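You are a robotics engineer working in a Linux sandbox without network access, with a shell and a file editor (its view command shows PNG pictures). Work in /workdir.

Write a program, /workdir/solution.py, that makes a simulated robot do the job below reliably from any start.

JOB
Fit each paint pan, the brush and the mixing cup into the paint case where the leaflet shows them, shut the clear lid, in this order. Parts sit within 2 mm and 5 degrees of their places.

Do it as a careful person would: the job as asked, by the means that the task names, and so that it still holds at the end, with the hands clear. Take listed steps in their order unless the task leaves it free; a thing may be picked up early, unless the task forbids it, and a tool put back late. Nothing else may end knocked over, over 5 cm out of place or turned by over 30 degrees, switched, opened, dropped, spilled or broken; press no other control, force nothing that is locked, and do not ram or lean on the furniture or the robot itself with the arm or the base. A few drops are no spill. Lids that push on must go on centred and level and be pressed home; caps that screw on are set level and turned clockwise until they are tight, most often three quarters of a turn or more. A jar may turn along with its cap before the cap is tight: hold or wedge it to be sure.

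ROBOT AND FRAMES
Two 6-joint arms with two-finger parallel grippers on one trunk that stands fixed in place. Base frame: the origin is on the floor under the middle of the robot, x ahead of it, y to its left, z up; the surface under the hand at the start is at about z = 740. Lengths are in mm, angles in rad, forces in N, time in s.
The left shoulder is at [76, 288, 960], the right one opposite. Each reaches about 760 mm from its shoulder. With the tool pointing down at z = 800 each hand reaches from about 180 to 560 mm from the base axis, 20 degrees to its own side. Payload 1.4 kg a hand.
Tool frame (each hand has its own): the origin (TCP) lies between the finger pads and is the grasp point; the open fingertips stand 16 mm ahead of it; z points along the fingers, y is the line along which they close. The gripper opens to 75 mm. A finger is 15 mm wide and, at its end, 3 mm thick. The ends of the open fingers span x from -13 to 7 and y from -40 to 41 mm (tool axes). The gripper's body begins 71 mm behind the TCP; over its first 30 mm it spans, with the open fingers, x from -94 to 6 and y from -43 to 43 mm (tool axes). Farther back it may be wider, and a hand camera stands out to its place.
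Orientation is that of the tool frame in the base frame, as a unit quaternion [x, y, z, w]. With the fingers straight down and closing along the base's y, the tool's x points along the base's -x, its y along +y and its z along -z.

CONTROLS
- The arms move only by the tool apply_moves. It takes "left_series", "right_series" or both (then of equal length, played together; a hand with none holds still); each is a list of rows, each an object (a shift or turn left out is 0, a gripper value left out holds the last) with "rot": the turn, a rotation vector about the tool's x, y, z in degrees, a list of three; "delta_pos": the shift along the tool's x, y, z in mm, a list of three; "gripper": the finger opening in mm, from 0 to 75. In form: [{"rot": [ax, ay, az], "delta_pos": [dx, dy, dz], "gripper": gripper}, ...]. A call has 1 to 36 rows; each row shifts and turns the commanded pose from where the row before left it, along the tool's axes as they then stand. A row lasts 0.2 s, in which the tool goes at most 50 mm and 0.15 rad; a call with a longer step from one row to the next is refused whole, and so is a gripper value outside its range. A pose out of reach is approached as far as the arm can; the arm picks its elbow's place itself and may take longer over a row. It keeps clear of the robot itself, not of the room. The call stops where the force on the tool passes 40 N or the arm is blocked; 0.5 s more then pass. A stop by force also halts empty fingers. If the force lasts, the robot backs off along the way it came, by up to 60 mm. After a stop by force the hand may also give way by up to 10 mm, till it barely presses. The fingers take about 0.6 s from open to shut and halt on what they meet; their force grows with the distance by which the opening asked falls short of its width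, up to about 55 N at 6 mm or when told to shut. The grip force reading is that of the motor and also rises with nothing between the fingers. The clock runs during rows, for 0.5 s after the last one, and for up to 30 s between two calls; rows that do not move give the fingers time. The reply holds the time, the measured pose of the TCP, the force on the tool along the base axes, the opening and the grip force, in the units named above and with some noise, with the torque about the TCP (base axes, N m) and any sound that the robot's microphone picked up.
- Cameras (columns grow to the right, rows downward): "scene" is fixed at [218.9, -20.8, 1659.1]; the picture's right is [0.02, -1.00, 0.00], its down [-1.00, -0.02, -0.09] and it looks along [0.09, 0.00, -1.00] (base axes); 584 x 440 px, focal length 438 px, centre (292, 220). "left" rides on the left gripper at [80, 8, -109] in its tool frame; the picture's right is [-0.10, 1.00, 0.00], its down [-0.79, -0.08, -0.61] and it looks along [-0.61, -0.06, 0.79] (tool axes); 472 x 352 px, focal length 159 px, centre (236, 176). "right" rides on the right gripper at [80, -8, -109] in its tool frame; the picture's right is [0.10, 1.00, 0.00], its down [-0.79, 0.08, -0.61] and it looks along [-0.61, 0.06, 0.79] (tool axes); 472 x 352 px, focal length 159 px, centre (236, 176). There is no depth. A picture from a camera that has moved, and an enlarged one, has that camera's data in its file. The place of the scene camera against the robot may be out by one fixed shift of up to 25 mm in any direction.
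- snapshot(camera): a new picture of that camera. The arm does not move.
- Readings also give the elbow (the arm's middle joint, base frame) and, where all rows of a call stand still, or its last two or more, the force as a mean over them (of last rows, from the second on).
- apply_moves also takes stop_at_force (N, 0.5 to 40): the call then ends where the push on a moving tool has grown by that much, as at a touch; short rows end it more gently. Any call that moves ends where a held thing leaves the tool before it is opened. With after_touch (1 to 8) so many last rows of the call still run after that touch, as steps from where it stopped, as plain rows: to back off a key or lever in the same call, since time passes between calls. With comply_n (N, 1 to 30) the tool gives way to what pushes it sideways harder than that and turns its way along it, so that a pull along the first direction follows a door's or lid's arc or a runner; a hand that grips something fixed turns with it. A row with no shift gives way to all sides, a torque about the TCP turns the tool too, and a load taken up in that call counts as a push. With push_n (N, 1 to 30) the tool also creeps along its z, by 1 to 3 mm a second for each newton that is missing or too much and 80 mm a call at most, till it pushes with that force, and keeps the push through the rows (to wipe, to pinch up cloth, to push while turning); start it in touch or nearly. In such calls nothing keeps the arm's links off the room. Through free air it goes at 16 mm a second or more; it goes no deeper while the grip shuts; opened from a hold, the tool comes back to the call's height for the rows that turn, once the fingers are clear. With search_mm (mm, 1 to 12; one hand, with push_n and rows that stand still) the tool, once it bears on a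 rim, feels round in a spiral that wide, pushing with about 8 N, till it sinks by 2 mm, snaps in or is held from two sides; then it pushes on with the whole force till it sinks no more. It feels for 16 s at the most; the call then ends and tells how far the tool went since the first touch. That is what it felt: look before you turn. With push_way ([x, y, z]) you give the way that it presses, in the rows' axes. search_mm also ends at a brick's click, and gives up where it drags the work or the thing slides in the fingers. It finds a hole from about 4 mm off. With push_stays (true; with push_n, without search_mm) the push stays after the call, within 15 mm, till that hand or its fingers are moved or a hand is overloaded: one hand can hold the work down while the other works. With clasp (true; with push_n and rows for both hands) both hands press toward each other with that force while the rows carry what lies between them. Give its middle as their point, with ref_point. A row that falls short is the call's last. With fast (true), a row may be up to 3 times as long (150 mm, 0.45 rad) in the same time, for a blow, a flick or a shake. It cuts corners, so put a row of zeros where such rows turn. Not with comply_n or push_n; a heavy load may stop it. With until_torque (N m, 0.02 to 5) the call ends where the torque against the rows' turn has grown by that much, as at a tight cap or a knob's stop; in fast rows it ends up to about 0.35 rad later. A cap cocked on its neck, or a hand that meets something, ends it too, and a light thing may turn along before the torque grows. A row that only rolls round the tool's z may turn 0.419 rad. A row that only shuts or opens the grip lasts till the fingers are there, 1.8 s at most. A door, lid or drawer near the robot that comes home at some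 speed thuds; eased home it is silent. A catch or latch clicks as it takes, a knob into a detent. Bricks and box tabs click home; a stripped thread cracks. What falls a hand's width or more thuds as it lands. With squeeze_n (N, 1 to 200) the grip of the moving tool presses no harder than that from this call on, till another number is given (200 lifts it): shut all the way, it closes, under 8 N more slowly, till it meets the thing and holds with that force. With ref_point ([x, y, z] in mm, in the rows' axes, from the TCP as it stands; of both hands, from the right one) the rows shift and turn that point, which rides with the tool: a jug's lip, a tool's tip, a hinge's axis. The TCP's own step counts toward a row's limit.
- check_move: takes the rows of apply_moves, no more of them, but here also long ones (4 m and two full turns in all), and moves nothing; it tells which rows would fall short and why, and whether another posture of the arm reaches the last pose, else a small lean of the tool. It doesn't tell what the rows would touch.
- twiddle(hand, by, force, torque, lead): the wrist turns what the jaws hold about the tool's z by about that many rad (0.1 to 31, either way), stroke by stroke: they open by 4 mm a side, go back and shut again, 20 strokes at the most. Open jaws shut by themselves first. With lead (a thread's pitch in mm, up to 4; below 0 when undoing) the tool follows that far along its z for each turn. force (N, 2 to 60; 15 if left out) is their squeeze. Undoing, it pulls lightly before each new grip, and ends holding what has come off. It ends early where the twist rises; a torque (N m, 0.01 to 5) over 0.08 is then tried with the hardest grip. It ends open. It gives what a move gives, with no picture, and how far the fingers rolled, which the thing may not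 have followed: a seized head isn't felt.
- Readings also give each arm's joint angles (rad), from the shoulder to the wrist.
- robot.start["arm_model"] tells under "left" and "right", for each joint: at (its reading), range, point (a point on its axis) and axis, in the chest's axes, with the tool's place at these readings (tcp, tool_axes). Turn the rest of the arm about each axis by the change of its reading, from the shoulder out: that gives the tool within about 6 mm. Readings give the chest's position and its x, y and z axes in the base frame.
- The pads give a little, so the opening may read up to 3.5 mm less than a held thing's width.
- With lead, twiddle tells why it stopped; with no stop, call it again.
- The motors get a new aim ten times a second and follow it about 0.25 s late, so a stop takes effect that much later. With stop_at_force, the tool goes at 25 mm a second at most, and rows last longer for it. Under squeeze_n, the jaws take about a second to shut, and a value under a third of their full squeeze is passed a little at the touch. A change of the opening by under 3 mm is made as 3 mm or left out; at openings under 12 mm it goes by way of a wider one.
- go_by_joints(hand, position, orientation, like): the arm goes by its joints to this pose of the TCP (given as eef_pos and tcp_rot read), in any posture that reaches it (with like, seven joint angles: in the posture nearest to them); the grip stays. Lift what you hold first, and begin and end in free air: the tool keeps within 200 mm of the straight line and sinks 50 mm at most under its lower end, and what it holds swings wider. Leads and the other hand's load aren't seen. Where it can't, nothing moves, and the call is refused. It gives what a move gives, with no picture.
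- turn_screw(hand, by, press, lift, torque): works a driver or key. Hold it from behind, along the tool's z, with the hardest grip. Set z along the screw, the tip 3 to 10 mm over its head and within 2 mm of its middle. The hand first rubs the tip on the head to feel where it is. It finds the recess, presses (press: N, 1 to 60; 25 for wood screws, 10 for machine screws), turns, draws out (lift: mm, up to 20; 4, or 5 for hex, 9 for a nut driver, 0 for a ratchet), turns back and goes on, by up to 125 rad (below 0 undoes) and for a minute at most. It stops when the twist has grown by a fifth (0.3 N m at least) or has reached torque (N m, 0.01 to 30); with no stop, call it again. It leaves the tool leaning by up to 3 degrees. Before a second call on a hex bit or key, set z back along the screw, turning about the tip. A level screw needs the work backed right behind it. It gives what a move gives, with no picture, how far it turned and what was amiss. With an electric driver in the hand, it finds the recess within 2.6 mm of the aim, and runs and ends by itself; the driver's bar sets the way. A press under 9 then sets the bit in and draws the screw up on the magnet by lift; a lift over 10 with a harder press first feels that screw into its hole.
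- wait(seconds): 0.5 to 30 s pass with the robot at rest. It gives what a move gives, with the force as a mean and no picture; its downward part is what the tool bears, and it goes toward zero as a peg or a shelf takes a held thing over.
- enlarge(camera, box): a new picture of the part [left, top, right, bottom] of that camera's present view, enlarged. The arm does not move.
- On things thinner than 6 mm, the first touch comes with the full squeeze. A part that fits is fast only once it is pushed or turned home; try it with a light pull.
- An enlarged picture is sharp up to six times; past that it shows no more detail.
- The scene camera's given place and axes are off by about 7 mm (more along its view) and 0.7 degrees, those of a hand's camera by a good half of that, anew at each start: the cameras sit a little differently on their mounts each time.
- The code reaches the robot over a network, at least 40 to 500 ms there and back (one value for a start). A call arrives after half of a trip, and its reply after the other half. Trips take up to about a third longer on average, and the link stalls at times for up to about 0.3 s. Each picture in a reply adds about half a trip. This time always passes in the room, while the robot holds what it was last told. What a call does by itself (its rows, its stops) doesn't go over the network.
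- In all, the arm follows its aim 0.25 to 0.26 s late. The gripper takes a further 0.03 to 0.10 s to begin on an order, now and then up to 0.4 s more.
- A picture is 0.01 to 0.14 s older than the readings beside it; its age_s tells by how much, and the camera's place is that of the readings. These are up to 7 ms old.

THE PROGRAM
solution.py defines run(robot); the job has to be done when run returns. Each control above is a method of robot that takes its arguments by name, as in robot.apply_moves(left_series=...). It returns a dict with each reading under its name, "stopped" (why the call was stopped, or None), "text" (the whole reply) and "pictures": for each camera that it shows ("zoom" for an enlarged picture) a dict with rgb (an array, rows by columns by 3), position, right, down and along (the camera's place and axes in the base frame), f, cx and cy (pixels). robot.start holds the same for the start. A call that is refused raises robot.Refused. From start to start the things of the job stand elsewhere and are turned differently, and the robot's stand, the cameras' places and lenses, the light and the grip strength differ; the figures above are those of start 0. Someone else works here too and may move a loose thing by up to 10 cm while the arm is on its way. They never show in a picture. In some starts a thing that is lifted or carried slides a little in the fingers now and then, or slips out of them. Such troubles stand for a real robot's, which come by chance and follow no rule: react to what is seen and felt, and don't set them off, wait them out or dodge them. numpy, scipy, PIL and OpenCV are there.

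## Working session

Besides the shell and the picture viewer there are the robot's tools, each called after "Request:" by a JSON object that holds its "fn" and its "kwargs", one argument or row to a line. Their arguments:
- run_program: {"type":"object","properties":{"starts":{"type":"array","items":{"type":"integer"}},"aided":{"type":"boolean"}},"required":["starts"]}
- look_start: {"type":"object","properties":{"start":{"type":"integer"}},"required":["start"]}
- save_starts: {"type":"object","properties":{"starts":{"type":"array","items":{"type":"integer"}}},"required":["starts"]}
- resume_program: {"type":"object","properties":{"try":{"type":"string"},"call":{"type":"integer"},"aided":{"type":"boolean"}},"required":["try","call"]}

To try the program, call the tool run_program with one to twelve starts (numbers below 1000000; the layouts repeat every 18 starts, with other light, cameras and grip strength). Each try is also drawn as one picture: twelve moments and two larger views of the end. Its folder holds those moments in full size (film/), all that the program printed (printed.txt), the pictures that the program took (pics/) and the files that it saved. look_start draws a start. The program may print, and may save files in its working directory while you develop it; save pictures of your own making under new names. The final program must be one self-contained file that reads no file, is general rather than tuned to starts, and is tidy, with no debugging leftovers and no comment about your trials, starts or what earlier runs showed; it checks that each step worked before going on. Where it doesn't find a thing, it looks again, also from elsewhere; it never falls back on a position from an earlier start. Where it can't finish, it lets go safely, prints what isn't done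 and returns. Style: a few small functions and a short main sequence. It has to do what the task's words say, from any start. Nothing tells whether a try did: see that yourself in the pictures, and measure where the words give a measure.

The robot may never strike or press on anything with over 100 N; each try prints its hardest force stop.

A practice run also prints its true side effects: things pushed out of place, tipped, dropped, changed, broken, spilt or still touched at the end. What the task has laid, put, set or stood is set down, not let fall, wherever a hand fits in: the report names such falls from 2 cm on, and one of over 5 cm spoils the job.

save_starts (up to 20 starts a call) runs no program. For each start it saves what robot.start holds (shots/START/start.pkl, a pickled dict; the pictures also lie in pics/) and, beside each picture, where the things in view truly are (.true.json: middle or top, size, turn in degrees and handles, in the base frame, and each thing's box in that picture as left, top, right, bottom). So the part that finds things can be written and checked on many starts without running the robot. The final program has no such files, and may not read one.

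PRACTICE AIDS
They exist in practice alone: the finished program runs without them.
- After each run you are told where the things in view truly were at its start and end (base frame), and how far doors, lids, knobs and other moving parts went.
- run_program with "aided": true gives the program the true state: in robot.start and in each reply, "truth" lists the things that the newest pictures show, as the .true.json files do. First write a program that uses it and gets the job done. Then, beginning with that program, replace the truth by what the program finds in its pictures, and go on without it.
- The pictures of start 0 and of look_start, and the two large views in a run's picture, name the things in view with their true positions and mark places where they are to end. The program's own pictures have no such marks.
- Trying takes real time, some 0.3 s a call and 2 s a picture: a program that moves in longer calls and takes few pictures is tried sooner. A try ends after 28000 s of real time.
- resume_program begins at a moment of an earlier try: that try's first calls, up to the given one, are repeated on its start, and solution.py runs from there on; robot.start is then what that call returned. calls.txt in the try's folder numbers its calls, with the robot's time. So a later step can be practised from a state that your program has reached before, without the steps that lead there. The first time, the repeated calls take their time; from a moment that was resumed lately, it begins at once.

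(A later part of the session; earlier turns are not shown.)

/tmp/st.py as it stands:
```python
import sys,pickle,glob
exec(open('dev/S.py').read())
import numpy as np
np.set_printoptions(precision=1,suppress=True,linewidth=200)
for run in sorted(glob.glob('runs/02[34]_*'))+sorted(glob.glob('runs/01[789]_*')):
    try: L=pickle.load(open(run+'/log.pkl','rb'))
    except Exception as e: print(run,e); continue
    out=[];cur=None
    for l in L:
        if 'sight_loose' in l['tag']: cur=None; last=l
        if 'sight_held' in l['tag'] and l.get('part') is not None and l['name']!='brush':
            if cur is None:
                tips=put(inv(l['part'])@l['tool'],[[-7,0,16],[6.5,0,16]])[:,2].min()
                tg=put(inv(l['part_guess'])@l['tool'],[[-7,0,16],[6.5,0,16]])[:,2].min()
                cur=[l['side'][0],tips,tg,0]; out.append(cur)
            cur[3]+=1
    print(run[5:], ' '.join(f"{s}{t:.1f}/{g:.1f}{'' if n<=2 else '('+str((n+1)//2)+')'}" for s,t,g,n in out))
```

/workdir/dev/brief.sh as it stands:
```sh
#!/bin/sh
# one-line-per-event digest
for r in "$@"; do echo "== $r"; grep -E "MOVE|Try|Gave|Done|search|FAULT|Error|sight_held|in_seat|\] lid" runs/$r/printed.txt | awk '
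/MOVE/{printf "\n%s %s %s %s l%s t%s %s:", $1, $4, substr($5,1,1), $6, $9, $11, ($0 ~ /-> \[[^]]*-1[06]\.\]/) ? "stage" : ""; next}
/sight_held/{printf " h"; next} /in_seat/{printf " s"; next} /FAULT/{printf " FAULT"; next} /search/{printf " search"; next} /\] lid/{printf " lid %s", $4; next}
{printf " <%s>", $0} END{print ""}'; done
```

Request:
{"fn": "run_program", "kwargs": {
  "starts": [25,27,29,30]
}}

```text
start 25: the program ran to its end; ended at 947 s after 420 calls; force stops 0; side effects: none; picture: runs/025_start25/film.png
truly, at the start (base frame, mm): red paint pan middle [260.0, 117.0, 747.0], turned -9.0 degrees; orange paint pan middle [360.0, 260.0, 747.0], turned -128.0 degrees; yellow paint pan middle [367.0, -9.0, 747.0], turned 75.0 degrees; green paint pan middle [513.0, 416.0, 747.0], turned -36.0 degrees; blue paint pan middle [570.0, 381.0, 747.0], turned 8.0 degrees; purple paint pan middle [458.0, -143.0, 747.0], turned 122.0 degrees; brown paint pan middle [371.0, 436.0, 747.0], turned -169.0 degrees; black paint pan middle [436.0, 299.0, 747.0], turned 25.0 degrees; paint brush middle [347.0, 375.0, 746.0], turned -166.0 degrees; mixing cup middle [672.0, -130.0, 748.0], turned -179.0 degrees; clear lid middle [551.0, 100.0, 787.0], turned to 130.0 degrees (shut 0.0, open 130.0); paint case middle [465.0, 100.0, 749.0], turned -90.0 degrees; leaflet middle [714.0, 199.0, 873.0], turned -89.0 degrees
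truly, at the end (base frame, mm): red paint pan middle [484.0, 197.0, 756.0], turned 90.0 degrees; orange paint pan middle [485.0, 170.0, 756.0], turned 90.0 degrees; yellow paint pan middle [485.0, 141.0, 756.0], turned 90.0 degrees; green paint pan middle [484.0, 113.0, 756.0], turned -90.0 degrees; blue paint pan middle [485.0, 85.0, 756.0], turned -90.0 degrees; purple paint pan middle [485.0, 58.0, 756.0], turned 90.0 degrees; brown paint pan middle [484.0, 30.0, 756.0], turned 90.0 degrees; black paint pan middle [484.0, 1.0, 756.0], turned -90.0 degrees; paint brush middle [441.0, 127.0, 758.0], turned -90.0 degrees; mixing cup middle [441.0, 14.0, 757.0], turned -176.0 degrees; clear lid middle [464.0, 99.0, 765.0], turned to -0.0 degrees (shut 0.0, open 130.0); paint case middle [465.0, 99.0, 749.0], turned -90.0 degrees
truly, parts that move: clear lid turns from 0 (shut) to 130 (open) degrees: 130 at the start, -0 to 130 on the way, -0 at the end
-86.5  15.6] yaw 29.5 tilt [-11.2  -9.7] | guess [-23.  -86.6  15.5] sh 0.94 op 31.4 
[821s #119]        lower want [-21.5 -84.5   2.1] got [-22.  -84.8   0.5] yaw 29.4 tilt [-10.3 -10.3] F [-0.1, -1.1, 3.5]
[823s #119]        slide_in want [-33.7 -84.    0.3] got [-24.2 -83.3   0.3] yaw 29.6 tilt [ -9.9 -10.7] F [3.5, 0.5, 3.0]
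[826s #119]        slide_in want [-30.2 -97.7  -1.8] got [-22.9 -86.3  -0.1] yaw 29.5 tilt [-10.3  -9.8] F [0.4, 0.2, 2.7]
[827s #119]        slide_in want [-30.2 -93.2  -8.5] got [-23.1 -85.4  -0.7] yaw 29.4 tilt [-10.2 -10.1] F [0.2, -1.6, 5.2]
[832s #119]        slide_in want [-25.5 -88.5  -9. ] got [-23.3 -85.   -5.2] yaw 29.9 tilt [-2.3 -2.8] F [-8.5, -8.0, 2.4]
[832s #120]    sight_held cup [-24.6 -86.3  -4.2] yaw 29.8 tilt [-3.2 -2.3] | guess [-22.7 -85.2  -5.6] sh 0.66 op 31.4 
[837s #121]    in_seat cup [-24.6 -86.8  -5.4] yaw -0.0 tilt [-1.4 -1.6] | guess [-23.  -86.   -6.5] sh 0.83 op 40.3 
[851s #123]    in_seat cup [-23.3 -86.3  -6.7] yaw -0.0 tilt [1.9 1.8] | guess [-23.  -86.   -6.5] sh 0.78 op 75.0 
[855s #125]   cal right False [-0. -0.  0.  0.  0.  0.]
[855s #125]    in_seat red [19.5 98.2 -6.7] yaw 90.0 tilt [0.3 0.7] | guess [20.  98.  -6.5] sh 1.00 op 75.0 
[855s #126]    in_seat orange [20.2 70.  -7.4] yaw 90.1 tilt [0.7 1.2] | guess [20.  70.  -6.5] sh 1.00 op 75.0 
[855s #127]    in_seat yellow [20.1 41.5 -7.3] yaw 90.2 tilt [0.8 1. ] | guess [20.  42.  -6.5] sh 1.00 op 75.0 
[855s #128]   cal right False [ 0. -0.  0.  0.  0.  0.]
[855s #128]    in_seat green [19.1 13.7 -7.3] yaw 90.0 tilt [1.  0.9] | guess [20.  14.  -6.5] sh 0.98 op 75.0 
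[855s #129]   cal right False [ 0. -0.  0.  0.  0.  0.]
[855s #129]    in_seat blue [ 19.4 -14.3  -7.9] yaw 90.1 tilt [1.1 0.8] | guess [ 20.  -14.   -6.5] sh 1.00 op 75.0 
[855s #130]    in_seat purple [ 19.8 -42.   -7.2] yaw 90.1 tilt [1.7 0.5] | guess [ 20.  -42.   -6.5] sh 1.00 op 75.0 
[855s #131]    in_seat brown [ 19.7 -69.9  -7.3] yaw 90.1 tilt [0.8 0.3] | guess [ 20.  -70.   -6.5] sh 1.00 op 75.0 
[855s #132]    in_seat black [ 20.  -98.1  -7.5] yaw 90.1 tilt [ 0.6 -0.3] | guess [ 20.  -98.   -6.5] sh 1.00 op 75.0 
[855s #133]    in_seat brush [-23.5  28.3   2. ] yaw -90.0 tilt [-0.   0.1] | guess [-23.  28.   2.] sh 1.00 op 75.0 
[855s #134]    in_seat cup [-23.4 -86.   -7.5] yaw -0.0 tilt [0.9 0.7] | guess [-23.  -86.   -6.5] sh 0.91 op 75.0 
[907s #137] lid 2.1 []
[939s #139] lid -0.4 []
Done: all parts are in their places and the lid is shut.
[946s #139] end

start 27: the program ran to its end; ended at 1032 s after 401 calls; force stops 0; side effects: none; picture: runs/025_start27/film.png
truly, at the start (base frame, mm): red paint pan middle [324.0, -91.0, 747.0], turned 38.0 degrees; orange paint pan middle [361.0, 424.0, 747.0], turned -52.0 degrees; yellow paint pan middle [309.0, -206.0, 747.0], turned 171.0 degrees; green paint pan middle [621.0, 367.0, 747.0], turned 112.0 degrees; blue paint pan middle [382.0, -12.0, 747.0], turned 173.0 degrees; purple paint pan middle [472.0, -193.0, 747.0], turned 68.0 degrees; brown paint pan middle [467.0, 259.0, 747.0], turned -10.0 degrees; black paint pan middle [375.0, 119.0, 747.0], turned -122.0 degrees; paint brush middle [279.0, 118.0, 746.0], turned -119.0 degrees; mixing cup middle [373.0, 51.0, 748.0], turned 133.0 degrees; clear lid middle [551.0, 50.0, 787.0], turned to 130.0 degrees (shut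 0.0, open 130.0); paint case middle [465.0, 50.0, 749.0], turned -90.0 degrees; leaflet middle [665.0, 30.0, 873.0], turned -99.0 degrees
truly, at the end (base frame, mm): red paint pan middle [484.0, 148.0, 756.0], turned 90.0 degrees; orange paint pan middle [485.0, 120.0, 756.0], turned -90.0 degrees; yellow paint pan middle [485.0, 92.0, 756.0], turned 90.0 degrees; green paint pan middle [484.0, 64.0, 756.0], turned -90.0 degrees; blue paint pan middle [484.0, 36.0, 756.0], turned 90.0 degrees; purple paint pan middle [484.0, 8.0, 756.0], turned 90.0 degrees; brown paint pan middle [485.0, -20.0, 756.0], turned -90.0 degrees; black paint pan middle [485.0, -48.0, 756.0], turned 90.0 degrees; paint brush middle [441.0, 79.0, 758.0], turned -90.0 degrees; mixing cup middle [441.0, -36.0, 757.0], turned 137.0 degrees; clear lid middle [464.0, 50.0, 765.0], turned to -0.0 degrees (shut 0.0, open 130.0)
truly, parts that move: clear lid turns from 0 (shut) to 130 (open) degrees: 130 at the start, -0 to 130 on the way, -0 at the end
-16.1] yaw -3.3 tilt [-0.7  0. ] | guess [-91.9   0.7 -16.3] sh 0.88 op 48.1 
[890s #115]    sight_held cup [-22.7 -84.7  15.8] yaw -1.0 tilt [-11.4  -9.2] | guess [-23.4 -85.7  15.4] sh 1.00 op 31.5 
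[894s #115]        lower want [-21.5 -84.5   1.6] got [-20.7 -85.2   1.8] yaw -1.4 tilt [-10.6 -10.2] F [1.1, -1.5, 2.9]
[896s #115]        slide_in want [-33.5 -84.1   2.4] got [-26.4 -82.1   1.8] yaw -1.1 tilt [ -9.2 -11.2] F [3.0, 0.8, 2.5]
[898s #115]        slide_in want [-30.4 -98.   -0.6] got [-26.1 -84.3   1.1] yaw -1.5 tilt [ -9.5 -10.2] F [3.1, 2.8, 2.9]
[900s #115]        slide_in want [-30.3 -93.3  -6.7] got [-25.7 -83.2   0.5] yaw -1.5 tilt [ -9.6 -10.4] F [1.3, -0.1, 5.4]
[905s #115]        slide_in want [-25.5 -88.5  -8.5] got [-25.  -85.   -6.6] yaw -0.1 tilt [-2.1 -2.7] F [-9.6, -6.5, 2.4]
[905s #116]   cal right False [0. 0. 0. 0. 0. 0.]
[905s #116]    sight_held cup [-26.2 -85.8  -4.8] yaw -0.2 tilt [-7.1 -0.3] | guess [-25.  -85.   -6.6] sh 0.78 op 31.5 
[912s #117]    in_seat cup [-23.  -86.   -7.1] yaw -0.0 tilt [-3.3 -1.2] | guess [-23.  -86.   -6.5] sh 0.91 op 39.5 
[925s #119]    in_seat cup [-23.6 -86.1  -6.9] yaw 0.0 tilt [ 0.2 -1.4] | guess [-23.  -86.   -6.5] sh 0.95 op 74.9 
[933s #121]    in_seat red [20.1 97.  -6.1] yaw 89.9 tilt [0.1 0.2] | guess [20.  98.  -6.5] sh 1.00 op 74.9 
[933s #122]    in_seat orange [20.2 68.9 -6.1] yaw 90.2 tilt [0.  0.7] | guess [20.  70.  -6.5] sh 1.00 op 74.9 
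[933s #123]    in_seat yellow [20.2 40.9 -6. ] yaw 89.9 tilt [0.  0.4] | guess [20.  42.  -6.5] sh 1.00 op 74.9 
[933s #124]    in_seat green [19.9 13.2 -6.1] yaw 89.9 tilt [0.1 0.3] | guess [20.  14.  -6.5] sh 1.00 op 74.9 
[933s #125]    in_seat blue [ 19.9 -14.2  -6.4] yaw 89.7 tilt [0.1 0.4] | guess [ 20.  -14.   -6.5] sh 1.00 op 74.9 
[933s #126]    in_seat purple [ 20.  -42.1  -6.4] yaw 89.9 tilt [0.1 0.3] | guess [ 20.  -42.   -6.5] sh 1.00 op 74.9 
[933s #127]    in_seat brown [ 20.1 -70.1  -6.1] yaw 90.1 tilt [ 0.2 -0.2] | guess [ 20.  -70.   -6.5] sh 1.00 op 74.9 
[933s #128]    in_seat black [ 20.1 -98.   -6.5] yaw 89.6 tilt [0.1 0.1] | guess [ 20.  -98.   -6.5] sh 1.00 op 74.9 
[933s #129]    in_seat brush [-23.3  29.2   2. ] yaw -90.0 tilt [ 0.  -0.1] | guess [-23.  28.   2.] sh 1.00 op 74.9 
[933s #130]    in_seat cup [-23.4 -86.2  -7.1] yaw 0.0 tilt [ 0.  -0.4] | guess [-23.  -86.   -6.5] sh 0.81 op 74.9 
[988s #133] lid 2.0 []
[1021s #135] lid -0.5 []
Done: all parts are in their places and the lid is shut.
[1032s #135] end

start 29: the program ran to its end; ended at 1157 s after 448 calls; force stops 0; side effects: none; picture: runs/025_start29/film.png
truly, at the start (base frame, mm): red paint pan middle [475.0, -245.0, 747.0], turned 2.0 degrees; orange paint pan middle [271.0, 298.0, 747.0], turned -95.0 degrees; yellow paint pan middle [326.0, -32.0, 747.0], turned 60.0 degrees; green paint pan middle [476.0, 129.0, 747.0], turned -31.0 degrees; blue paint pan middle [320.0, 115.0, 747.0], turned -163.0 degrees; purple paint pan middle [519.0, -172.0, 747.0], turned -8.0 degrees; brown paint pan middle [287.0, 220.0, 747.0], turned -75.0 degrees; black paint pan middle [542.0, 281.0, 747.0], turned -142.0 degrees; paint brush middle [309.0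, -349.0, 746.0], turned 82.0 degrees; mixing cup middle [309.0, -168.0, 748.0], turned -179.0 degrees; clear lid middle [501.0, -50.0, 787.0], turned to 130.0 degrees (shut 0.0, open 130.0); paint case middle [415.0, -50.0, 749.0], turned -90.0 degrees; leaflet middle [684.0, -50.0, 873.0], turned -90.0 degrees
truly, at the end (base frame, mm): red paint pan middle [435.0, 48.0, 756.0], turned -90.0 degrees; orange paint pan middle [434.0, 20.0, 756.0], turned 90.0 degrees; yellow paint pan middle [435.0, -8.0, 756.0], turned -90.0 degrees; green paint pan middle [435.0, -36.0, 756.0], turned -90.0 degrees; blue paint pan middle [435.0, -64.0, 756.0], turned 90.0 degrees; purple paint pan middle [434.0, -92.0, 756.0], turned 90.0 degrees; brown paint pan middle [435.0, -120.0, 756.0], turned -90.0 degrees; black paint pan middle [434.0, -148.0, 756.0], turned 90.0 degrees; paint brush middle [392.0, -22.0, 758.0], turned -90.0 degrees; mixing cup middle [391.0, -136.0, 757.0], turned 155.0 degrees; clear lid middle [414.0, -50.0, 765.0], turned to -0.0 degrees (shut 0.0, open 130.0); paint case middle [414.0, -50.0, 749.0], turned -90.0 degrees
truly, parts that move: clear lid turns from 0 (shut) to 130 (open) degrees: 130 at the start, -0 to 130 on the way, -0 at the end
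 #128]        lower want [-21.5 -84.5   1.6] got [-21.  -83.3   2.3] yaw -1.1 tilt [-11.  -10.4] F [0.8, -0.8, 2.9]
[1033s #128]        slide_in want [-33.4 -84.1   1.5] got [-24.  -83.9  -0.3] yaw -1.0 tilt [-10.2 -10.4] F [0.5, -0.2, 1.6]
[1035s #128]        slide_in want [-30.2 -97.8  -1.3] got [-24.1 -87.2  -1. ] yaw -1.5 tilt [-10.3  -9.2] F [-0.5, -0.7, 1.0]
[1037s #128]        slide_in want [-30.1 -93.2  -6.8] got [-23.  -85.8  -1.8] yaw -1.4 tilt [-10.5  -9.6] F [-1.8, -0.7, 5.3]
[1041s #128]        slide_in want [-25.1 -88.3  -8.3] got [-24.1 -86.   -5.2] yaw -0.3 tilt [-2.6 -2.9] F [-6.8, -3.8, 3.4]
[1041s #129]   cal right False [ 0.  0. -0.  0.  0.  0.]
[1041s #129]    sight_held cup [-25.6 -86.7  -3.4] yaw -0.4 tilt [-6.3 -0. ] | guess [-24.1 -86.   -5.2] sh 0.79 op 31.6 
[1046s #130]    in_seat cup [-23.5 -85.6  -6.5] yaw -0.1 tilt [-2.9 -2.2] | guess [-23.  -86.   -6.5] sh 0.84 op 39.6 
[1051s #132]    in_seat cup [-23.6 -86.   -6.3] yaw 0.0 tilt [-3.   1.1] | guess [-23.  -86.   -6.5] sh 0.86 op 75.2 
[1059s #134]   cal right False [ 0. -0. -0.  0.  0.  0.]
[1059s #134]    in_seat red [19.9 97.9 -6.8] yaw 90.1 tilt [-0.1 -0. ] | guess [20.  98.  -6.5] sh 1.00 op 75.2 
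[1059s #135]    in_seat orange [19.7 69.7 -6.3] yaw 90.0 tilt [-0.1 -0.2] | guess [20.  70.  -6.5] sh 1.00 op 75.2 
[1059s #136]   cal right False [ 0. -0. -0.  0.  0.  0.]
[1059s #136]    in_seat yellow [19.7 41.9 -6.3] yaw 90.2 tilt [ 0.2 -0.3] | guess [20.  42.  -6.5] sh 1.00 op 75.2 
[1059s #137]    in_seat green [19.9 14.  -6.4] yaw 90.3 tilt [ 0.2 -0.2] | guess [20.  14.  -6.5] sh 1.00 op 75.2 
[1059s #138]    in_seat blue [ 19.8 -13.9  -6.2] yaw 89.9 tilt [0.3 0. ] | guess [ 20.  -14.   -6.5] sh 1.00 op 75.2 
[1059s #139]    in_seat purple [ 19.9 -41.7  -6.5] yaw 90.2 tilt [0. 0.] | guess [ 20.  -42.   -6.5] sh 1.00 op 75.2 
[1059s #140]    in_seat brown [ 20.  -69.8  -6.6] yaw 89.9 tilt [-0.1 -0.1] | guess [ 20.  -70.   -6.5] sh 1.00 op 75.2 
[1059s #141]   cal right False [ 0. -0. -0.  0.  0.  0.]
[1059s #141]    in_seat black [ 20.  -98.   -6.8] yaw 89.6 tilt [-0.2 -0.1] | guess [ 20.  -98.   -6.5] sh 1.00 op 75.2 
[1059s #142]    in_seat brush [-22.7  27.8   2.2] yaw -90.1 tilt [0.  0.2] | guess [-23.  28.   2.] sh 1.00 op 75.2 
[1059s #143]    in_seat cup [-23.5 -85.8  -6.6] yaw 0.0 tilt [-1.4  2. ] | guess [-23.  -86.   -6.5] sh 0.98 op 75.2 
[1119s #146] lid 2.0 []
[1143s #148] lid -0.4 []
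Done: all parts are in their places and the lid is shut.
[1157s #148] end

start 30: the program ran to its end; ended at 992 s after 395 calls; force stops 0; side effects: none; picture: runs/025_start30/film.png
truly, at the start (base frame, mm): red paint pan middle [616.0, -98.0, 747.0], turned -161.0 degrees; orange paint pan middle [335.0, 327.0, 747.0], turned -50.0 degrees; yellow paint pan middle [280.0, -157.0, 747.0], turned 168.0 degrees; green paint pan middle [436.0, 464.0, 747.0], turned -153.0 degrees; blue paint pan middle [328.0, 255.0, 747.0], turned -172.0 degrees; purple paint pan middle [312.0, -89.0, 747.0], turned 137.0 degrees; brown paint pan middle [493.0, 281.0, 747.0], turned -2.0 degrees; black paint pan middle [334.0, 173.0, 747.0], turned -48.0 degrees; paint brush middle [262.0, 198.0, 746.0], turned 93.0 degrees; mixing cup middle [462.0, -112.0, 748.0], turned -74.0 degrees; clear lid middle [551.0, 100.0, 787.0], turned to 130.0 degrees (shut 0.0, open 130.0); paint case middle [465.0, 100.0, 749.0], turned -90.0 degrees; leaflet middle [706.0, 179.0, 873.0], turned -97.0 degrees
truly, at the end (base frame, mm): red paint pan middle [484.0, 199.0, 756.0], turned 90.0 degrees; orange paint pan middle [485.0, 170.0, 756.0], turned -90.0 degrees; yellow paint pan middle [485.0, 143.0, 756.0], turned 90.0 degrees; green paint pan middle [484.0, 115.0, 756.0], turned 91.0 degrees; blue paint pan middle [484.0, 87.0, 756.0], turned 90.0 degrees; purple paint pan middle [485.0, 58.0, 756.0], turned 90.0 degrees; brown paint pan middle [484.0, 31.0, 756.0], turned -90.0 degrees; black paint pan middle [485.0, 2.0, 756.0], turned -90.0 degrees; paint brush middle [441.0, 128.0, 758.0], turned -90.0 degrees; mixing cup middle [441.0, 14.0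, 757.0], turned -74.0 degrees; clear lid middle [463.0, 101.0, 765.0], turned to -0.0 degrees (shut 0.0, open 130.0); paint case middle [464.0, 101.0, 749.0], turned -90.0 degrees
truly, parts that move: clear lid turns from 0 (shut) to 130 (open) degrees: 130 at the start, -0 to 130 on the way, -0 at the end
w 29.8 tilt [-0.8 -0.1] | guess [  -1.9 -211.8  -16.6] sh 1.00 op 48.4 
[853s #108]    sight_held cup [-22.3 -85.8  16. ] yaw 29.4 tilt [-11.5  -9.8] | guess [-22.9 -86.1  16. ] sh 0.91 op 31.1 
[858s #108]        lower want [-21.5 -84.5   2. ] got [-20.1 -84.9   2.2] yaw 29.4 tilt [-10.9 -10.4] F [0.7, 0.3, 3.4]
[860s #108]        slide_in want [-33.7 -84.3  -0.2] got [-24.1 -84.6   1.3] yaw 29.4 tilt [ -9.7 -10.8] F [-1.1, -1.3, 2.8]
[862s #108]        slide_in want [-30.1 -98.2  -2.3] got [-23.  -85.8   1.1] yaw 29.2 tilt [-10.5  -9.9] F [-2.5, -0.9, 3.5]
[864s #108]        slide_in want [-30.2 -93.5  -8.6] got [-22.5 -84.9  -2.9] yaw 29.2 tilt [-10.4 -10. ] F [-0.9, -0.5, 3.4]
[869s #108]        slide_in want [-25.1 -88.3  -8.7] got [-22.5 -85.4  -6.7] yaw 29.6 tilt [-2.7 -3. ] F [-8.7, -6.3, 1.8]
[869s #109]    sight_held cup [-24.1 -86.8  -5.2] yaw 29.6 tilt [-3.9 -1.4] | guess [-22.3 -85.5  -6.8] sh 0.80 op 31.1 
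[876s #110]    in_seat cup [-23.  -86.2  -7.2] yaw -0.0 tilt [-2.6 -1. ] | guess [-23.  -86.   -6.5] sh 0.95 op 40.0 
[891s #112]   cal right False [-0.  0. -0.  0.  0.  0.]
[891s #112]    in_seat red [20.2 98.2 -6.3] yaw 90.1 tilt [0.2 0.5] | guess [20.  98.  -6.5] sh 1.00 op 75.0 
[891s #113]    in_seat orange [20.3 69.2 -6.5] yaw 90.1 tilt [0.2 0.8] | guess [20.  70.  -6.5] sh 1.00 op 75.0 
[891s #114]    in_seat yellow [20.2 41.4 -6.5] yaw 90.2 tilt [0.2 0.5] | guess [20.  42.  -6.5] sh 1.00 op 75.0 
[891s #115]    in_seat green [20.1 13.6 -6.4] yaw 90.5 tilt [0.1 0.4] | guess [20.  14.  -6.5] sh 1.00 op 75.0 
[891s #116]    in_seat blue [ 20.1 -14.1  -6.5] yaw 90.0 tilt [0.1 0.3] | guess [ 20.  -14.   -6.5] sh 1.00 op 75.0 
[891s #117]    in_seat purple [ 20.3 -42.1  -6.4] yaw 90.1 tilt [-0.4 -0.4] | guess [ 20.  -42.   -6.5] sh 1.00 op 75.0 
[891s #118]   cal right False [ 0.  0. -0.  0.  0.  0.]
[891s #118]    in_seat brown [ 20.4 -70.   -6.3] yaw 90.3 tilt [-1.1  0.3] | guess [ 20.  -70.   -6.5] sh 1.00 op 75.0 
[891s #119]   cal right False [ 0.  0. -0.  0.  0.  0.]
[891s #119]    in_seat black [ 20.2 -98.1  -6.7] yaw 89.9 tilt [-0.2  0.1] | guess [ 20.  -98.   -6.5] sh 1.00 op 75.0 
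[891s #120]    in_seat brush [-23.3  27.8   2. ] yaw -90.2 tilt [-0.  -0.1] | guess [-23.  28.   2.] sh 1.00 op 75.0 
[891s #121]    in_seat cup [-23.3 -86.3  -5.8] yaw -0.0 tilt [1.7 1. ] | guess [-23.  -86.   -6.5] sh 0.77 op 75.0 
[952s #124] lid 2.1 []
[981s #126] lid -0.3 []
Done: all parts are in their places and the lid is shut.
[992s #126] end
```

```bash
cd /workdir && dev/brief.sh 025_start25 025_start27 025_start29 025_start30 | grep -vE ": h h s$|stage:$" | cut -c1-150; sed -i "s/for run in .*/for run in sorted(glob.glob(sys.argv[1])):/" /tmp/st.py; python /tmp/st.py 'runs/025_*'
```

```text
== 025_start25

[374s purple l w36 l22 t7.5 : h h s search
[592s brush l w12 l0 t-4 :
[639s brush l w12 l0 t-4 : h h s s
[792s cup r w32 l12 t7.5 : h h s s s s s s s s s s s s lid 2.1 lid -0.4 <Done: all parts are in their places and the lid is shut.>
== 025_start27

[169s orange l w36 l0 t7.5 : h h s search
[852s cup r w32 l0 t7.5 : h h s s s s s s s s s s s s lid 2.0 lid -0.5 <Done: all parts are in their places and the lid is shut.>
== 025_start29

[89s red r w24 l12 t7.5 : h h h h s search
[491s blue l w36 l12 t7.5 : h h s lid 2.0
[606s purple r w36 l12 t7.5 stage: lid 129.2
[710s purple r w36 l0 t7.5 : h h h h s
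[913s brush r w12 l0 t-4 :
[941s brush r w12 l0 t-4 : h h h h s
[1002s cup r w32 l0 t7.5 : h h s s s s s s s s s s s s lid 2.0 lid -0.4 <Done: all parts are in their places and the lid is shut.>
== 025_start30

[137s red l w36 l0 t7.5 : h h s search
[690s brush l w12 l0 t-4 : h h h h h h h h s
[818s cup r w32 l12 t7.5 : h h s s s s s s s s s s s lid 2.1 lid -0.3 <Done: all parts are in their places and the lid is shut.>
025_start25 l7.1/6.3 l7.7/7.9 l8.0/8.1 l5.3/5.4 l9.1/9.1 l7.0/7.4 l7.9/7.5 l8.0/8.2 r7.3/7.2
025_start27 l7.9/8.1 l5.2/5.7 l6.7/6.7 l7.0/7.4 l6.9/7.2 r7.9/7.9 l8.6/8.9 l6.0/6.3 r7.7/8.0
025_start29 r7.7/8.1(2) l5.5/5.7 l8.1/7.3 l7.4/7.6 l6.2/6.3 r9.0/8.9(2) l6.3/6.2 l9.9/7.8 r6.2/6.3
025_start30 l8.4/8.5 l6.9/7.2 l7.9/8.5 l7.5/7.4 l7.7/7.7 l8.7/9.0 l7.2/7.4 l7.2/7.3 r9.3/9.0
```

Request:
{"fn": "run_program", "kwargs": {
  "starts": [31,32,33,34]
}}

```text
start 31: the program ran to its end; ended at 1030 s after 388 calls; force stops 0; side effects: none; picture: runs/026_start31/film.png
truly, at the start (base frame, mm): red paint pan middle [269.0, 57.0, 747.0], turned 9.0 degrees; orange paint pan middle [542.0, 111.0, 747.0], turned -50.0 degrees; yellow paint pan middle [448.0, -236.0, 747.0], turned 6.0 degrees; green paint pan middle [416.0, 324.0, 747.0], turned -33.0 degrees; blue paint pan middle [403.0, 243.0, 747.0], turned 121.0 degrees; purple paint pan middle [370.0, -336.0, 747.0], turned -85.0 degrees; brown paint pan middle [265.0, 218.0, 747.0], turned 96.0 degrees; black paint pan middle [572.0, 254.0, 747.0], turned -8.0 degrees; paint brush middle [263.0, 147.0, 746.0], turned 156.0 degrees; mixing cup middle [348.0, -233.0, 748.0], turned 28.0 degrees; clear lid middle [501.0, 0.0, 787.0], turned to 130.0 degrees (shut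 0.0, open 130.0); paint case middle [415.0, 0.0, 749.0], turned -90.0 degrees; leaflet middle [684.0, 0.0, 873.0], turned -90.0 degrees
truly, at the end (base frame, mm): red paint pan middle [435.0, 98.0, 756.0], turned 90.0 degrees; orange paint pan middle [435.0, 70.0, 756.0], turned -90.0 degrees; yellow paint pan middle [435.0, 42.0, 756.0], turned 90.0 degrees; green paint pan middle [435.0, 14.0, 756.0], turned -90.0 degrees; blue paint pan middle [435.0, -14.0, 756.0], turned 90.0 degrees; purple paint pan middle [435.0, -42.0, 756.0], turned 90.0 degrees; brown paint pan middle [435.0, -71.0, 756.0], turned 90.0 degrees; black paint pan middle [435.0, -98.0, 756.0], turned -90.0 degrees; paint brush middle [392.0, 27.0, 758.0], turned -90.0 degrees; mixing cup middle [391.0, -87.0, 757.0], turned 24.0 degrees; clear lid middle [414.0, -1.0, 765.0], turned to -0.0 degrees (shut 0.0, open 130.0)
truly, parts that move: clear lid turns from 0 (shut) to 130 (open) degrees: 130 at the start, -0 to 130 on the way, -0 at the end
.1 tilt [-11.5  -8.7] | guess [-24.  -87.6  18.3] sh 0.97 op 31.2 
[889s #100]        lower want [-21.5 -84.5   1.7] got [-20.1 -85.1   1.1] yaw -1.0 tilt [-10.6 -10.1] F [1.9, -0.3, 2.5]
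[891s #100]        slide_in want [-33.4 -84.1   2.4] got [-24.5 -84.6   0.1] yaw -1.1 tilt [ -9.8 -10.5] F [1.7, -1.0, 1.7]
[894s #100]        slide_in want [-30.3 -97.6  -0.6] got [-24.5 -88.1  -0.8] yaw -1.4 tilt [-10.   -9.2] F [-0.6, -1.7, 0.8]
[895s #100]        slide_in want [-30.2 -93.1  -6.8] got [-23.5 -86.4  -2.5] yaw -1.5 tilt [-10.2  -9.6] F [1.3, 0.1, 3.4]
[899s #100]        slide_in want [-25.  -88.2  -8.2] got [-24.1 -87.1  -5.1] yaw -0.2 tilt [-2.5 -2.6] F [-6.4, -5.2, 1.3]
[899s #101]   cal right False [ 0. -0.  0.  0.  0.  0.]
[899s #101]    sight_held cup [-23.7 -86.9  -5. ] yaw -0.5 tilt [-7.  -4.6] | guess [-24.1 -87.1  -5.1] sh 0.81 op 31.2 
[906s #102]    in_seat cup [-23.6 -86.   -6.4] yaw -0.0 tilt [-2.7 -0.6] | guess [-23.  -86.   -6.5] sh 0.91 op 40.3 
[922s #104]    in_seat red [20.2 97.7 -6.3] yaw 89.9 tilt [-0.2  0.8] | guess [20.  98.  -6.5] sh 1.00 op 75.0 
[922s #105]    in_seat orange [19.9 69.4 -6.2] yaw 89.4 tilt [-0.3  1.1] | guess [20.  70.  -6.5] sh 1.00 op 75.0 
[922s #106]    in_seat yellow [19.9 41.5 -6. ] yaw 89.9 tilt [-0.3  1. ] | guess [20.  42.  -6.5] sh 1.00 op 75.0 
[922s #107]    in_seat green [20.  13.8 -6.2] yaw 89.8 tilt [-0.3  0.7] | guess [20.  14.  -6.5] sh 1.00 op 75.0 
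[922s #108]    in_seat blue [ 20.2 -14.   -6.3] yaw 90.1 tilt [-0.5  0.7] | guess [ 20.  -14.   -6.5] sh 1.00 op 75.0 
[922s #109]    in_seat purple [ 19.9 -42.   -6.2] yaw 90.1 tilt [-0.2  0.1] | guess [ 20.  -42.   -6.5] sh 1.00 op 75.0 
[922s #110]    in_seat brown [ 19.7 -70.   -6.1] yaw 89.8 tilt [0.1 0.4] | guess [ 20.  -70.   -6.5] sh 1.00 op 75.0 
[922s #111]    in_seat black [ 20.  -97.8  -6.5] yaw 90.0 tilt [0.  0.2] | guess [ 20.  -98.   -6.5] sh 1.00 op 75.0 
[922s #112]    in_seat brush [-23.   28.2   2.1] yaw -90.0 tilt [ 0.  -0.2] | guess [-23.  28.   2.] sh 1.00 op 75.0 
[922s #113]    in_seat cup [-24.5 -87.   -8.1] yaw -0.1 tilt [2.9 3.8] | guess [-23.  -86.   -6.5] sh 1.00 op 75.0 
[922s #114]    in_seat cup [-24.5 -86.9  -7.9] yaw -0.1 tilt [3.4 3.1] | guess [-23.  -86.   -6.5] sh 0.98 op 75.0 
[941s #116]    in_seat cup [-23.7 -85.9  -6.5] yaw -0.0 tilt [-1.4 -3.1] | guess [-23.  -86.   -6.5] sh 0.86 op 75.0 
[986s #119] lid 2.2 []
[1019s #121] lid -0.3 []
Done: all parts are in their places and the lid is shut.
[1030s #121] end

start 32: the program ran to its end; ended at 157 s after 44 calls; force stops 0; side effects: none; picture: runs/026_start32/film.png
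truly, at the start (base frame, mm): red paint pan middle [305.0, -52.0, 747.0], turned 31.0 degrees; orange paint pan middle [250.0, 296.0, 747.0], turned 83.0 degrees; yellow paint pan middle [425.0, -205.0, 747.0], turned -85.0 degrees; green paint pan middle [332.0, 160.0, 747.0], turned -80.0 degrees; blue paint pan middle [225.0, 180.0, 747.0], turned -57.0 degrees; purple paint pan middle [327.0, 20.0, 747.0], turned 162.0 degrees; brown paint pan middle [540.0, 340.0, 747.0], turned -22.0 degrees; black paint pan middle [487.0, 339.0, 747.0], turned -78.0 degrees; paint brush middle [297.0, -183.0, 746.0], turned -105.0 degrees; mixing cup middle [372.0, -139.0, 748.0], turned 2.0 degrees; clear lid middle [501.0, 100.0, 787.0], turned to 130.0 degrees (shut 0.0, open 130.0); paint case middle [415.0, 100.0, 749.0], turned -90.0 degrees; leaflet middle [621.0, -29.0, 873.0], turned -101.0 degrees
truly, at the end (base frame, mm): red paint pan middle [305.0, -52.0, 747.0], turned 31.0 degrees; orange paint pan middle [250.0, 296.0, 747.0], turned 83.0 degrees; yellow paint pan middle [425.0, -205.0, 747.0], turned -85.0 degrees; green paint pan middle [332.0, 160.0, 747.0], turned -80.0 degrees; blue paint pan middle [225.0, 180.0, 747.0], turned -57.0 degrees; purple paint pan middle [327.0, 20.0, 747.0], turned 162.0 degrees; brown paint pan middle [540.0, 340.0, 747.0], turned -22.0 degrees; black paint pan middle [487.0, 339.0, 747.0], turned -78.0 degrees; paint brush middle [297.0, -183.0, 746.0], turned -105.0 degrees; mixing cup middle [372.0, -139.0, 748.0], turned 2.0 degrees; clear lid middle [501.0, 100.0, 787.0], turned to 130.0 degrees (shut 0.0, open 130.0); paint case middle [415.0, 100.0, 749.0], turned -90.0 degrees
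truly, parts that move: clear lid turns from 0 (shut) to 130 (open) degrees: 130 at the start, 130 to 130 on the way, 130 at the end
[15s #3]   fingers left True [ 8.11 -0.22 -2.41]
[15s #3]   cal left True [12.41  5.41 -0.75 -0.33 -2.6  -1.01]
[47s #8]   fingers right True [-0.34  0.79 -0.87]
[47s #8]   cal right True [10.4  -4.16 -7.3  -1.68 -1.96  2.79]
[52s #9]   cal right True [ 1.26 -1.75 -3.73 -0.56  0.2   0.29]
solution.py:515: RuntimeWarning: divide by zero encountered in divide
  seen, known = 1.5 * np.percentile(view.colours(places), 30, axis=1) / paper, np.array([COLOURS[name] for name in PAINTS])
solution.py:515: RuntimeWarning: invalid value encountered in divide
  seen, known = 1.5 * np.percentile(view.colours(places), 30, axis=1) / paper, np.array([COLOURS[name] for name in PAINTS])
solution.py:516: RuntimeWarning: invalid value encountered in subtract
  seen, known = (colours - colours.min(1, keepdims=True) for colours in (seen, known))
[65s #12] leaflet [ 110.8 -110.8  -16.7] yaw -11.0 tilt [-0.4 -0. ] None
[80s #13] leaflet [ 110.8 -110.8  -16.7] yaw -11.0 tilt [-0.4 -0. ] None
[90s #15] leaflet [ 108.4 -112.   -18.3] yaw -10.8 tilt [-0.6  0.3] None
[110s #17] leaflet [ 107.7 -111.1  -16.3] yaw -10.7 tilt [0.  0.1] None
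[130s #19] leaflet [ 107.7 -111.1  -16.3] yaw -10.7 tilt [0.  0.1] None
[141s #21] leaflet [ 110.6 -112.   -17.2] yaw -11.2 tilt [-0.8  0.7] None
Gave up: the leaflet could not be read. Not done: red, orange, yellow, green, blue, purple, brown, black, brush, cup, lid.
[157s #21] end

start 33: the program ran to its end; ended at 7183 s after 2331 calls; force stops 0; side effects: none; picture: runs/026_start33/film.png
truly, at the start (base frame, mm): red paint pan middle [425.0, -189.0, 747.0], turned -162.0 degrees; orange paint pan middle [358.0, 406.0, 747.0], turned 133.0 degrees; yellow paint pan middle [438.0, -109.0, 747.0], turned 90.0 degrees; green paint pan middle [464.0, 288.0, 747.0], turned -108.0 degrees; blue paint pan middle [357.0, 195.0, 747.0], turned -133.0 degrees; purple paint pan middle [564.0, -149.0, 747.0], turned 76.0 degrees; brown paint pan middle [523.0, 386.0, 747.0], turned 33.0 degrees; black paint pan middle [270.0, 51.0, 747.0], turned 26.0 degrees; paint brush middle [316.0, -159.0, 746.0], turned -122.0 degrees; mixing cup middle [327.0, -26.0, 748.0], turned 164.0 degrees; clear lid middle [551.0, 100.0, 787.0], turned to 130.0 degrees (shut 0.0, open 130.0); paint case middle [465.0, 100.0, 749.0], turned -90.0 degrees
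truly, at the end (base frame, mm): red paint pan middle [361.0, -22.0, 752.0], turned -177.0 degrees; orange paint pan middle [358.0, 406.0, 747.0], turned 133.0 degrees; yellow paint pan middle [438.0, -109.0, 747.0], turned 90.0 degrees; green paint pan middle [464.0, 288.0, 747.0], turned -108.0 degrees; blue paint pan middle [357.0, 195.0, 747.0], turned -133.0 degrees; brown paint pan middle [523.0, 386.0, 747.0], turned 33.0 degrees; black paint pan middle [270.0, 51.0, 747.0], turned 26.0 degrees; paint brush middle [316.0, -159.0, 746.0], turned -122.0 degrees; mixing cup middle [326.0, -25.0, 748.0], turned 163.0 degrees; clear lid middle [551.0, 100.0, 787.0], turned to 130.0 degrees (shut 0.0, open 130.0); paint case middle [465.0, 100.0, 749.0], turned -90.0 degrees
truly, parts that move: clear lid turns from 0 (shut) to 130 (open) degrees: 130 at the start, 130 to 130 on the way, 130 at the end
 #1073]   cal left False [ 0. -0. -0.  0.  0.  0.]
[6215s #1075]   cal right False [ 0.  0. -0.  0.  0.  0.]
[6252s #1081]   cal left False [-0. -0.  0.  0.  0.  0.]
[6262s #1083]   cal left False [ 0.  0. -0.  0.  0.  0.]
Trying again: the red part is not in sight.
[6281s #1086] search red [ -93. -122.  -16.]
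[6281s #1086]   route 2 [array([-23., -20., 145.]), array([ -95., -147.,  129.])] 0.5s
[6344s #1095]   cal right False [-0.  0. -0.  0.  0.  0.]
[6387s #1101]   cal left False [ 0.  0. -0.  0.  0.  0.]
[6430s #1107]   cal right False [ 0.  0. -0.  0.  0.  0.]
[6456s #1109]   cal left False [ 0. -0. -0.  0.  0.  0.]
[6465s #1111]   cal left False [ 0. -0. -0.  0.  0.  0.]
[6524s #1121]   cal left False [ 0. -0. -0.  0.  0.  0.]
[6533s #1124]   route 2 [array([146., 217., 127.]), array([ -64., -232.,  121.])] 0.5s
[6583s #1133]   cal right False [ 0. -0. -0.  0.  0.  0.]
[6656s #1145]   cal right False [ 0. -0.  0.  0.  0.  0.]
[6689s #1151]   cal right False [-0. -0. -0.  0.  0.  0.]
[6709s #1153]   cal left False [ 0.  0. -0.  0.  0.  0.]
[6715s #1155]   cal left False [-0.  0. -0.  0.  0.  0.]
[6722s #1157]   cal left False [-0. -0. -0.  0.  0.  0.]
[6729s #1159]   cal left False [-0. -0. -0.  0.  0.  0.]
[6736s #1161]   cal left False [-0. -0. -0.  0.  0.  0.]
Trying again: the red part is not in sight.
[6736s #1162] search red [ -93. -122.  -16.]
[6791s #1171]   cal right False [ 0.  0. -0.  0.  0.  0.]
[6863s #1181]   cal right False [ 0.  0. -0.  0.  0.  0.]
[6870s #1183]   cal right False [-0. -0. -0.  0.  0.  0.]
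[6890s #1185]   cal left False [ 0. -0.  0.  0.  0.  0.]
[6910s #1189]   cal right False [-0. -0. -0.  0.  0.  0.]
[6943s #1195]   cal left False [-0.  0. -0.  0.  0.  0.]
[6950s #1197]   cal left False [ 0. -0.  0.  0.  0.  0.]
[6955s #1199]   cal left False [ 0. -0.  0.  0.  0.  0.]
[6955s #1200]   route 2 [array([  8.,  88., 114.]), array([-21., -13.,  96.])] 0.6s
[7002s #1207]   cal right False [-0.  0.  0.  0.  0.  0.]
[7038s #1215]   cal left False [0. 0. 0. 0. 0. 0.]
[7067s #1219]   cal right False [ 0. -0. -0.  0.  0.  0.]
[7074s #1221]   cal right False [0. 0. 0. 0. 0. 0.]
[7153s #1233]   cal left False [-0. -0.  0.  0.  0.  0.]
[7163s #1235]   cal left False [ 0.  0. -0.  0.  0.  0.]
[7170s #1237]   cal left False [-0.  0. -0.  0.  0.  0.]
Trying again: the red part is not in sight.
Gave up: the red part is not in its place. Not done: red, orange, yellow, green, blue, purple, brown, black, brush, cup, lid.
[7183s #1238] end

start 34: the program ran to its end; ended at 948 s after 390 calls; force stops 0; side effects: none; picture: runs/026_start34/film.png
truly, at the start (base frame, mm): red paint pan middle [408.0, -188.0, 747.0], turned -31.0 degrees; orange paint pan middle [399.0, 209.0, 747.0], turned 142.0 degrees; yellow paint pan middle [339.0, 116.0, 747.0], turned 130.0 degrees; green paint pan middle [374.0, 31.0, 747.0], turned -151.0 degrees; blue paint pan middle [470.0, 208.0, 747.0], turned 80.0 degrees; purple paint pan middle [254.0, -19.0, 747.0], turned -109.0 degrees; brown paint pan middle [276.0, 219.0, 747.0], turned -28.0 degrees; black paint pan middle [570.0, 383.0, 747.0], turned -175.0 degrees; paint brush middle [315.0, -193.0, 746.0], turned 70.0 degrees; mixing cup middle [491.0, -221.0, 748.0], turned 14.0 degrees; clear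 lid middle [551.0, 0.0, 787.0], turned to 130.0 degrees (shut 0.0, open 130.0); paint case middle [465.0, 0.0, 749.0], turned -90.0 degrees; leaflet middle [733.0, -21.0, 873.0], turned -91.0 degrees
truly, at the end (base frame, mm): red paint pan middle [484.0, 98.0, 756.0], turned -90.0 degrees; orange paint pan middle [485.0, 70.0, 756.0], turned 90.0 degrees; yellow paint pan middle [485.0, 42.0, 756.0], turned 90.0 degrees; green paint pan middle [485.0, 13.0, 756.0], turned 90.0 degrees; blue paint pan middle [485.0, -14.0, 756.0], turned 90.0 degrees; purple paint pan middle [485.0, -43.0, 756.0], turned -90.0 degrees; brown paint pan middle [484.0, -70.0, 756.0], turned -90.0 degrees; black paint pan middle [484.0, -98.0, 756.0], turned 90.0 degrees; paint brush middle [442.0, 27.0, 758.0], turned -90.0 degrees; mixing cup middle [441.0, -86.0, 757.0], turned 70.0 degrees; clear lid middle [464.0, -1.0, 765.0], turned to -0.0 degrees (shut 0.0, open 130.0)
truly, parts that move: clear lid turns from 0 (shut) to 130 (open) degrees: 130 at the start, -0 to 130 on the way, -0 at the end
w -56.2 tilt [-0.3  1.1] | guess [  29.  -222.6  -17. ] sh 1.00 op 47.9 
[827s #105]    sight_held cup [-23.1 -86.4  19.6] yaw -0.9 tilt [-11.2  -8.7] | guess [-23.3 -87.   19.1] sh 0.95 op 31.2 
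[831s #105]        lower want [-21.5 -84.5   1.5] got [-21.3 -86.6   1.7] yaw -1.1 tilt [-10.6 -10.4] F [0.9, -0.4, 3.2]
[833s #105]        slide_in want [-33.5 -84.3   1.9] got [-23.9 -84.8   0.2] yaw -1.1 tilt [-10.1 -10.6] F [0.1, -1.6, 1.7]
[836s #105]        slide_in want [-30.  -97.9  -1.2] got [-23.3 -88.2  -1. ] yaw -1.4 tilt [-10.4  -9.2] F [-3.4, -1.2, 2.5]
[838s #105]        slide_in want [-30.  -93.3  -7. ] got [-22.7 -86.5  -2.5] yaw -1.5 tilt [-10.5  -9.6] F [0.1, -0.1, 3.2]
[842s #105]        slide_in want [-25.5 -88.5  -8.6] got [-23.1 -86.3  -6. ] yaw -0.4 tilt [-2.4 -2.7] F [-9.1, -5.2, 2.1]
[842s #106]   cal right False [ 0.  0. -0.  0.  0.  0.]
[842s #106]    sight_held cup [-24.3 -86.6  -4.7] yaw -0.5 tilt [-4.7 -1.5] | guess [-23.1 -86.3  -6. ] sh 0.87 op 31.2 
[848s #107]    in_seat cup [-23.4 -86.   -6.8] yaw 0.0 tilt [-2.6  0.1] | guess [-23.  -86.   -6.5] sh 0.86 op 40.1 
[862s #109]   cal right False [ 0.  0. -0.  0.  0.  0.]
[862s #109]    in_seat red [19.8 98.3 -6.2] yaw 89.8 tilt [-0.1  0.3] | guess [20.  98.  -6.5] sh 1.00 op 75.0 
[862s #110]   cal right False [ 0.  0. -0.  0.  0.  0.]
[862s #110]    in_seat orange [20.  69.8 -6. ] yaw 89.6 tilt [-0.1  0.7] | guess [20.  70.  -6.5] sh 1.00 op 75.0 
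[862s #111]    in_seat yellow [20.2 41.8 -6.2] yaw 89.8 tilt [0.1 0.4] | guess [20.  42.  -6.5] sh 1.00 op 75.0 
[862s #112]    in_seat green [20.2 13.7 -6.3] yaw 90.0 tilt [-0.   0.1] | guess [20.  14.  -6.5] sh 1.00 op 75.0 
[862s #113]    in_seat blue [ 20.  -13.9  -6.2] yaw 90.2 tilt [0. 0.] | guess [ 20.  -14.   -6.5] sh 1.00 op 75.0 
[862s #114]    in_seat purple [ 20.  -41.8  -6.4] yaw 90.2 tilt [-0.4 -0.7] | guess [ 20.  -42.   -6.5] sh 1.00 op 75.0 
[862s #115]    in_seat brown [ 19.4 -69.9  -5.7] yaw 89.8 tilt [1.  0.1] | guess [ 20.  -70.   -6.5] sh 1.00 op 75.0 
[862s #116]    in_seat black [ 19.6 -97.9  -6.4] yaw 89.7 tilt [0.2 0.4] | guess [ 20.  -98.   -6.5] sh 1.00 op 75.0 
[862s #117]    in_seat brush [-22.7  28.    2. ] yaw -90.2 tilt [-0.  -0.2] | guess [-23.  28.   2.] sh 1.00 op 75.0 
[862s #118]    in_seat cup [-23.4 -86.2  -7.3] yaw 0.0 tilt [-0.9  1.3] | guess [-23.  -86.   -6.5] sh 1.00 op 75.0 
[906s #121] lid 2.1 []
[937s #123] lid -0.4 []
Done: all parts are in their places and the lid is shut.
[948s #123] end
```

```bash
cd /workdir && grep -v "cal .* False" runs/026_start33/printed.txt | head -24 | cut -c1-170; cat dev/v.py; python dev/v.py runs/026_start32 "[10,11,12,13,14,15,16,17,18,19,20]" 4 0.8
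```

```text
[14s #3]   fingers left True [-0.15 -3.84 -6.92]
[14s #3]   cal left True [  4.76   5.06 -10.01   3.01   1.13  -1.61]
[21s #4]   cal left True [-2.06 -4.48 -2.5  -0.04  0.47 -0.11]
[28s #5]   cal left True [ 3.75  0.97 -0.93  0.17  0.35 -0.01]
[50s #8]   fingers right True [ 0.04  0.39 -4.47]
[50s #8]   cal right True [-14.35 -30.33  -9.61  -1.81   3.05   1.5 ]
[56s #9]   cal right True [ 9.51 -1.72 -1.64 -0.22 -0.43  0.08]
[64s #10]   cal right True [ 6.06  0.21  3.58  0.69 -0.66  0.53]
[70s #12] leaflet [147.5 -17.3 -16.8] yaw 1.3 tilt [-0.9 -0.2] red orange yellow green blue purple brown black
[70s #12] MOVE red right w36 o52 lean 0 tip 7.5 [ -40. -290.  -16.] -> [-120. -120.  -16.] 0
[88s #13]   cal right True [ 9.32  1.31  4.3   0.12 -0.96 -0.11]
[88s #14]    sight_loose red [ -40.8 -290.3  -15.4] yaw 17.6 tilt [0.1 0.1] | guess [ -40.1 -289.8  -16. ] sh 1.00 op 51.3 
[92s #14]        lower want [ -40.8 -290.3    8.1] got [ -40.3 -290.3    8.8] F [0.4, -0.9, 2.8]
[93s #15]    sight_loose red [ -41.5 -288.8  -15.3] yaw 17.9 tilt [ 0.4 -0.1] | guess [ -40.8 -290.3  -15.4] sh 1.00 op 51.3 
[113s #16] MOVE red left w36 o52 lean 0 tip 7.5 [-117. -119.  -16.] -> [20. 98. -6.] -90
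[133s #17]   cal left True [ 1.89  3.4  -0.88  0.07  0.36  0.28]
[133s #18]    sight_loose red None | guess [-116.5 -119.   -16. ] sh 0.37 op 51.0 
[135s #18] search red [-117. -119.  -16.]
[266s #41]   cal left True [ 2.23 -7.54  4.73 -0.14 -0.39 -0.06]
[410s #67]   cal left True [-4.12 -2.72  0.57 -0.08  0.24  0.07]
[422s #71]   cal left True [-4.38 -5.09  0.72  0.09  0.39 -0.16]
Trying again: the red part is not in sight.
[564s #94] search red [-117. -119.  -16.]
[649s #109]   cal left True [ 3.81  4.65  1.39  0.42 -0.13 -0.02]
exec(open("/workdir/dev/S.py").read())
L=load(sys.argv[1]); idx=eval(sys.argv[2]); ims=[]; sc=float(sys.argv[4]) if len(sys.argv)>4 else 1
for i in idx:
    l=L[i]; v=mkview(l); v.raw=v.raw.copy()
    v.raw[v.free<0.5]=(v.raw[v.free<0.5]*0.8+[30,0,0]).astype("u1")
    im=draw(v,CASE_EDGES[:,0],col=(255,0,255),sc=sc)
    if l.get("name"):
        T=l["part"] if l["part"] is not None else l["part_guess"]
        im=draw(v,put(T,kind_of(l["name"]).edges(inv(T)@v.camera[:,3])[::2,0]),im,sc=sc)
    ims.append(im)
montage(ims,int(sys.argv[3]),"view/m.png",labels=[f"{i+1} {L[i]['tag'].split('/')[-1]}" for i in idx])
```

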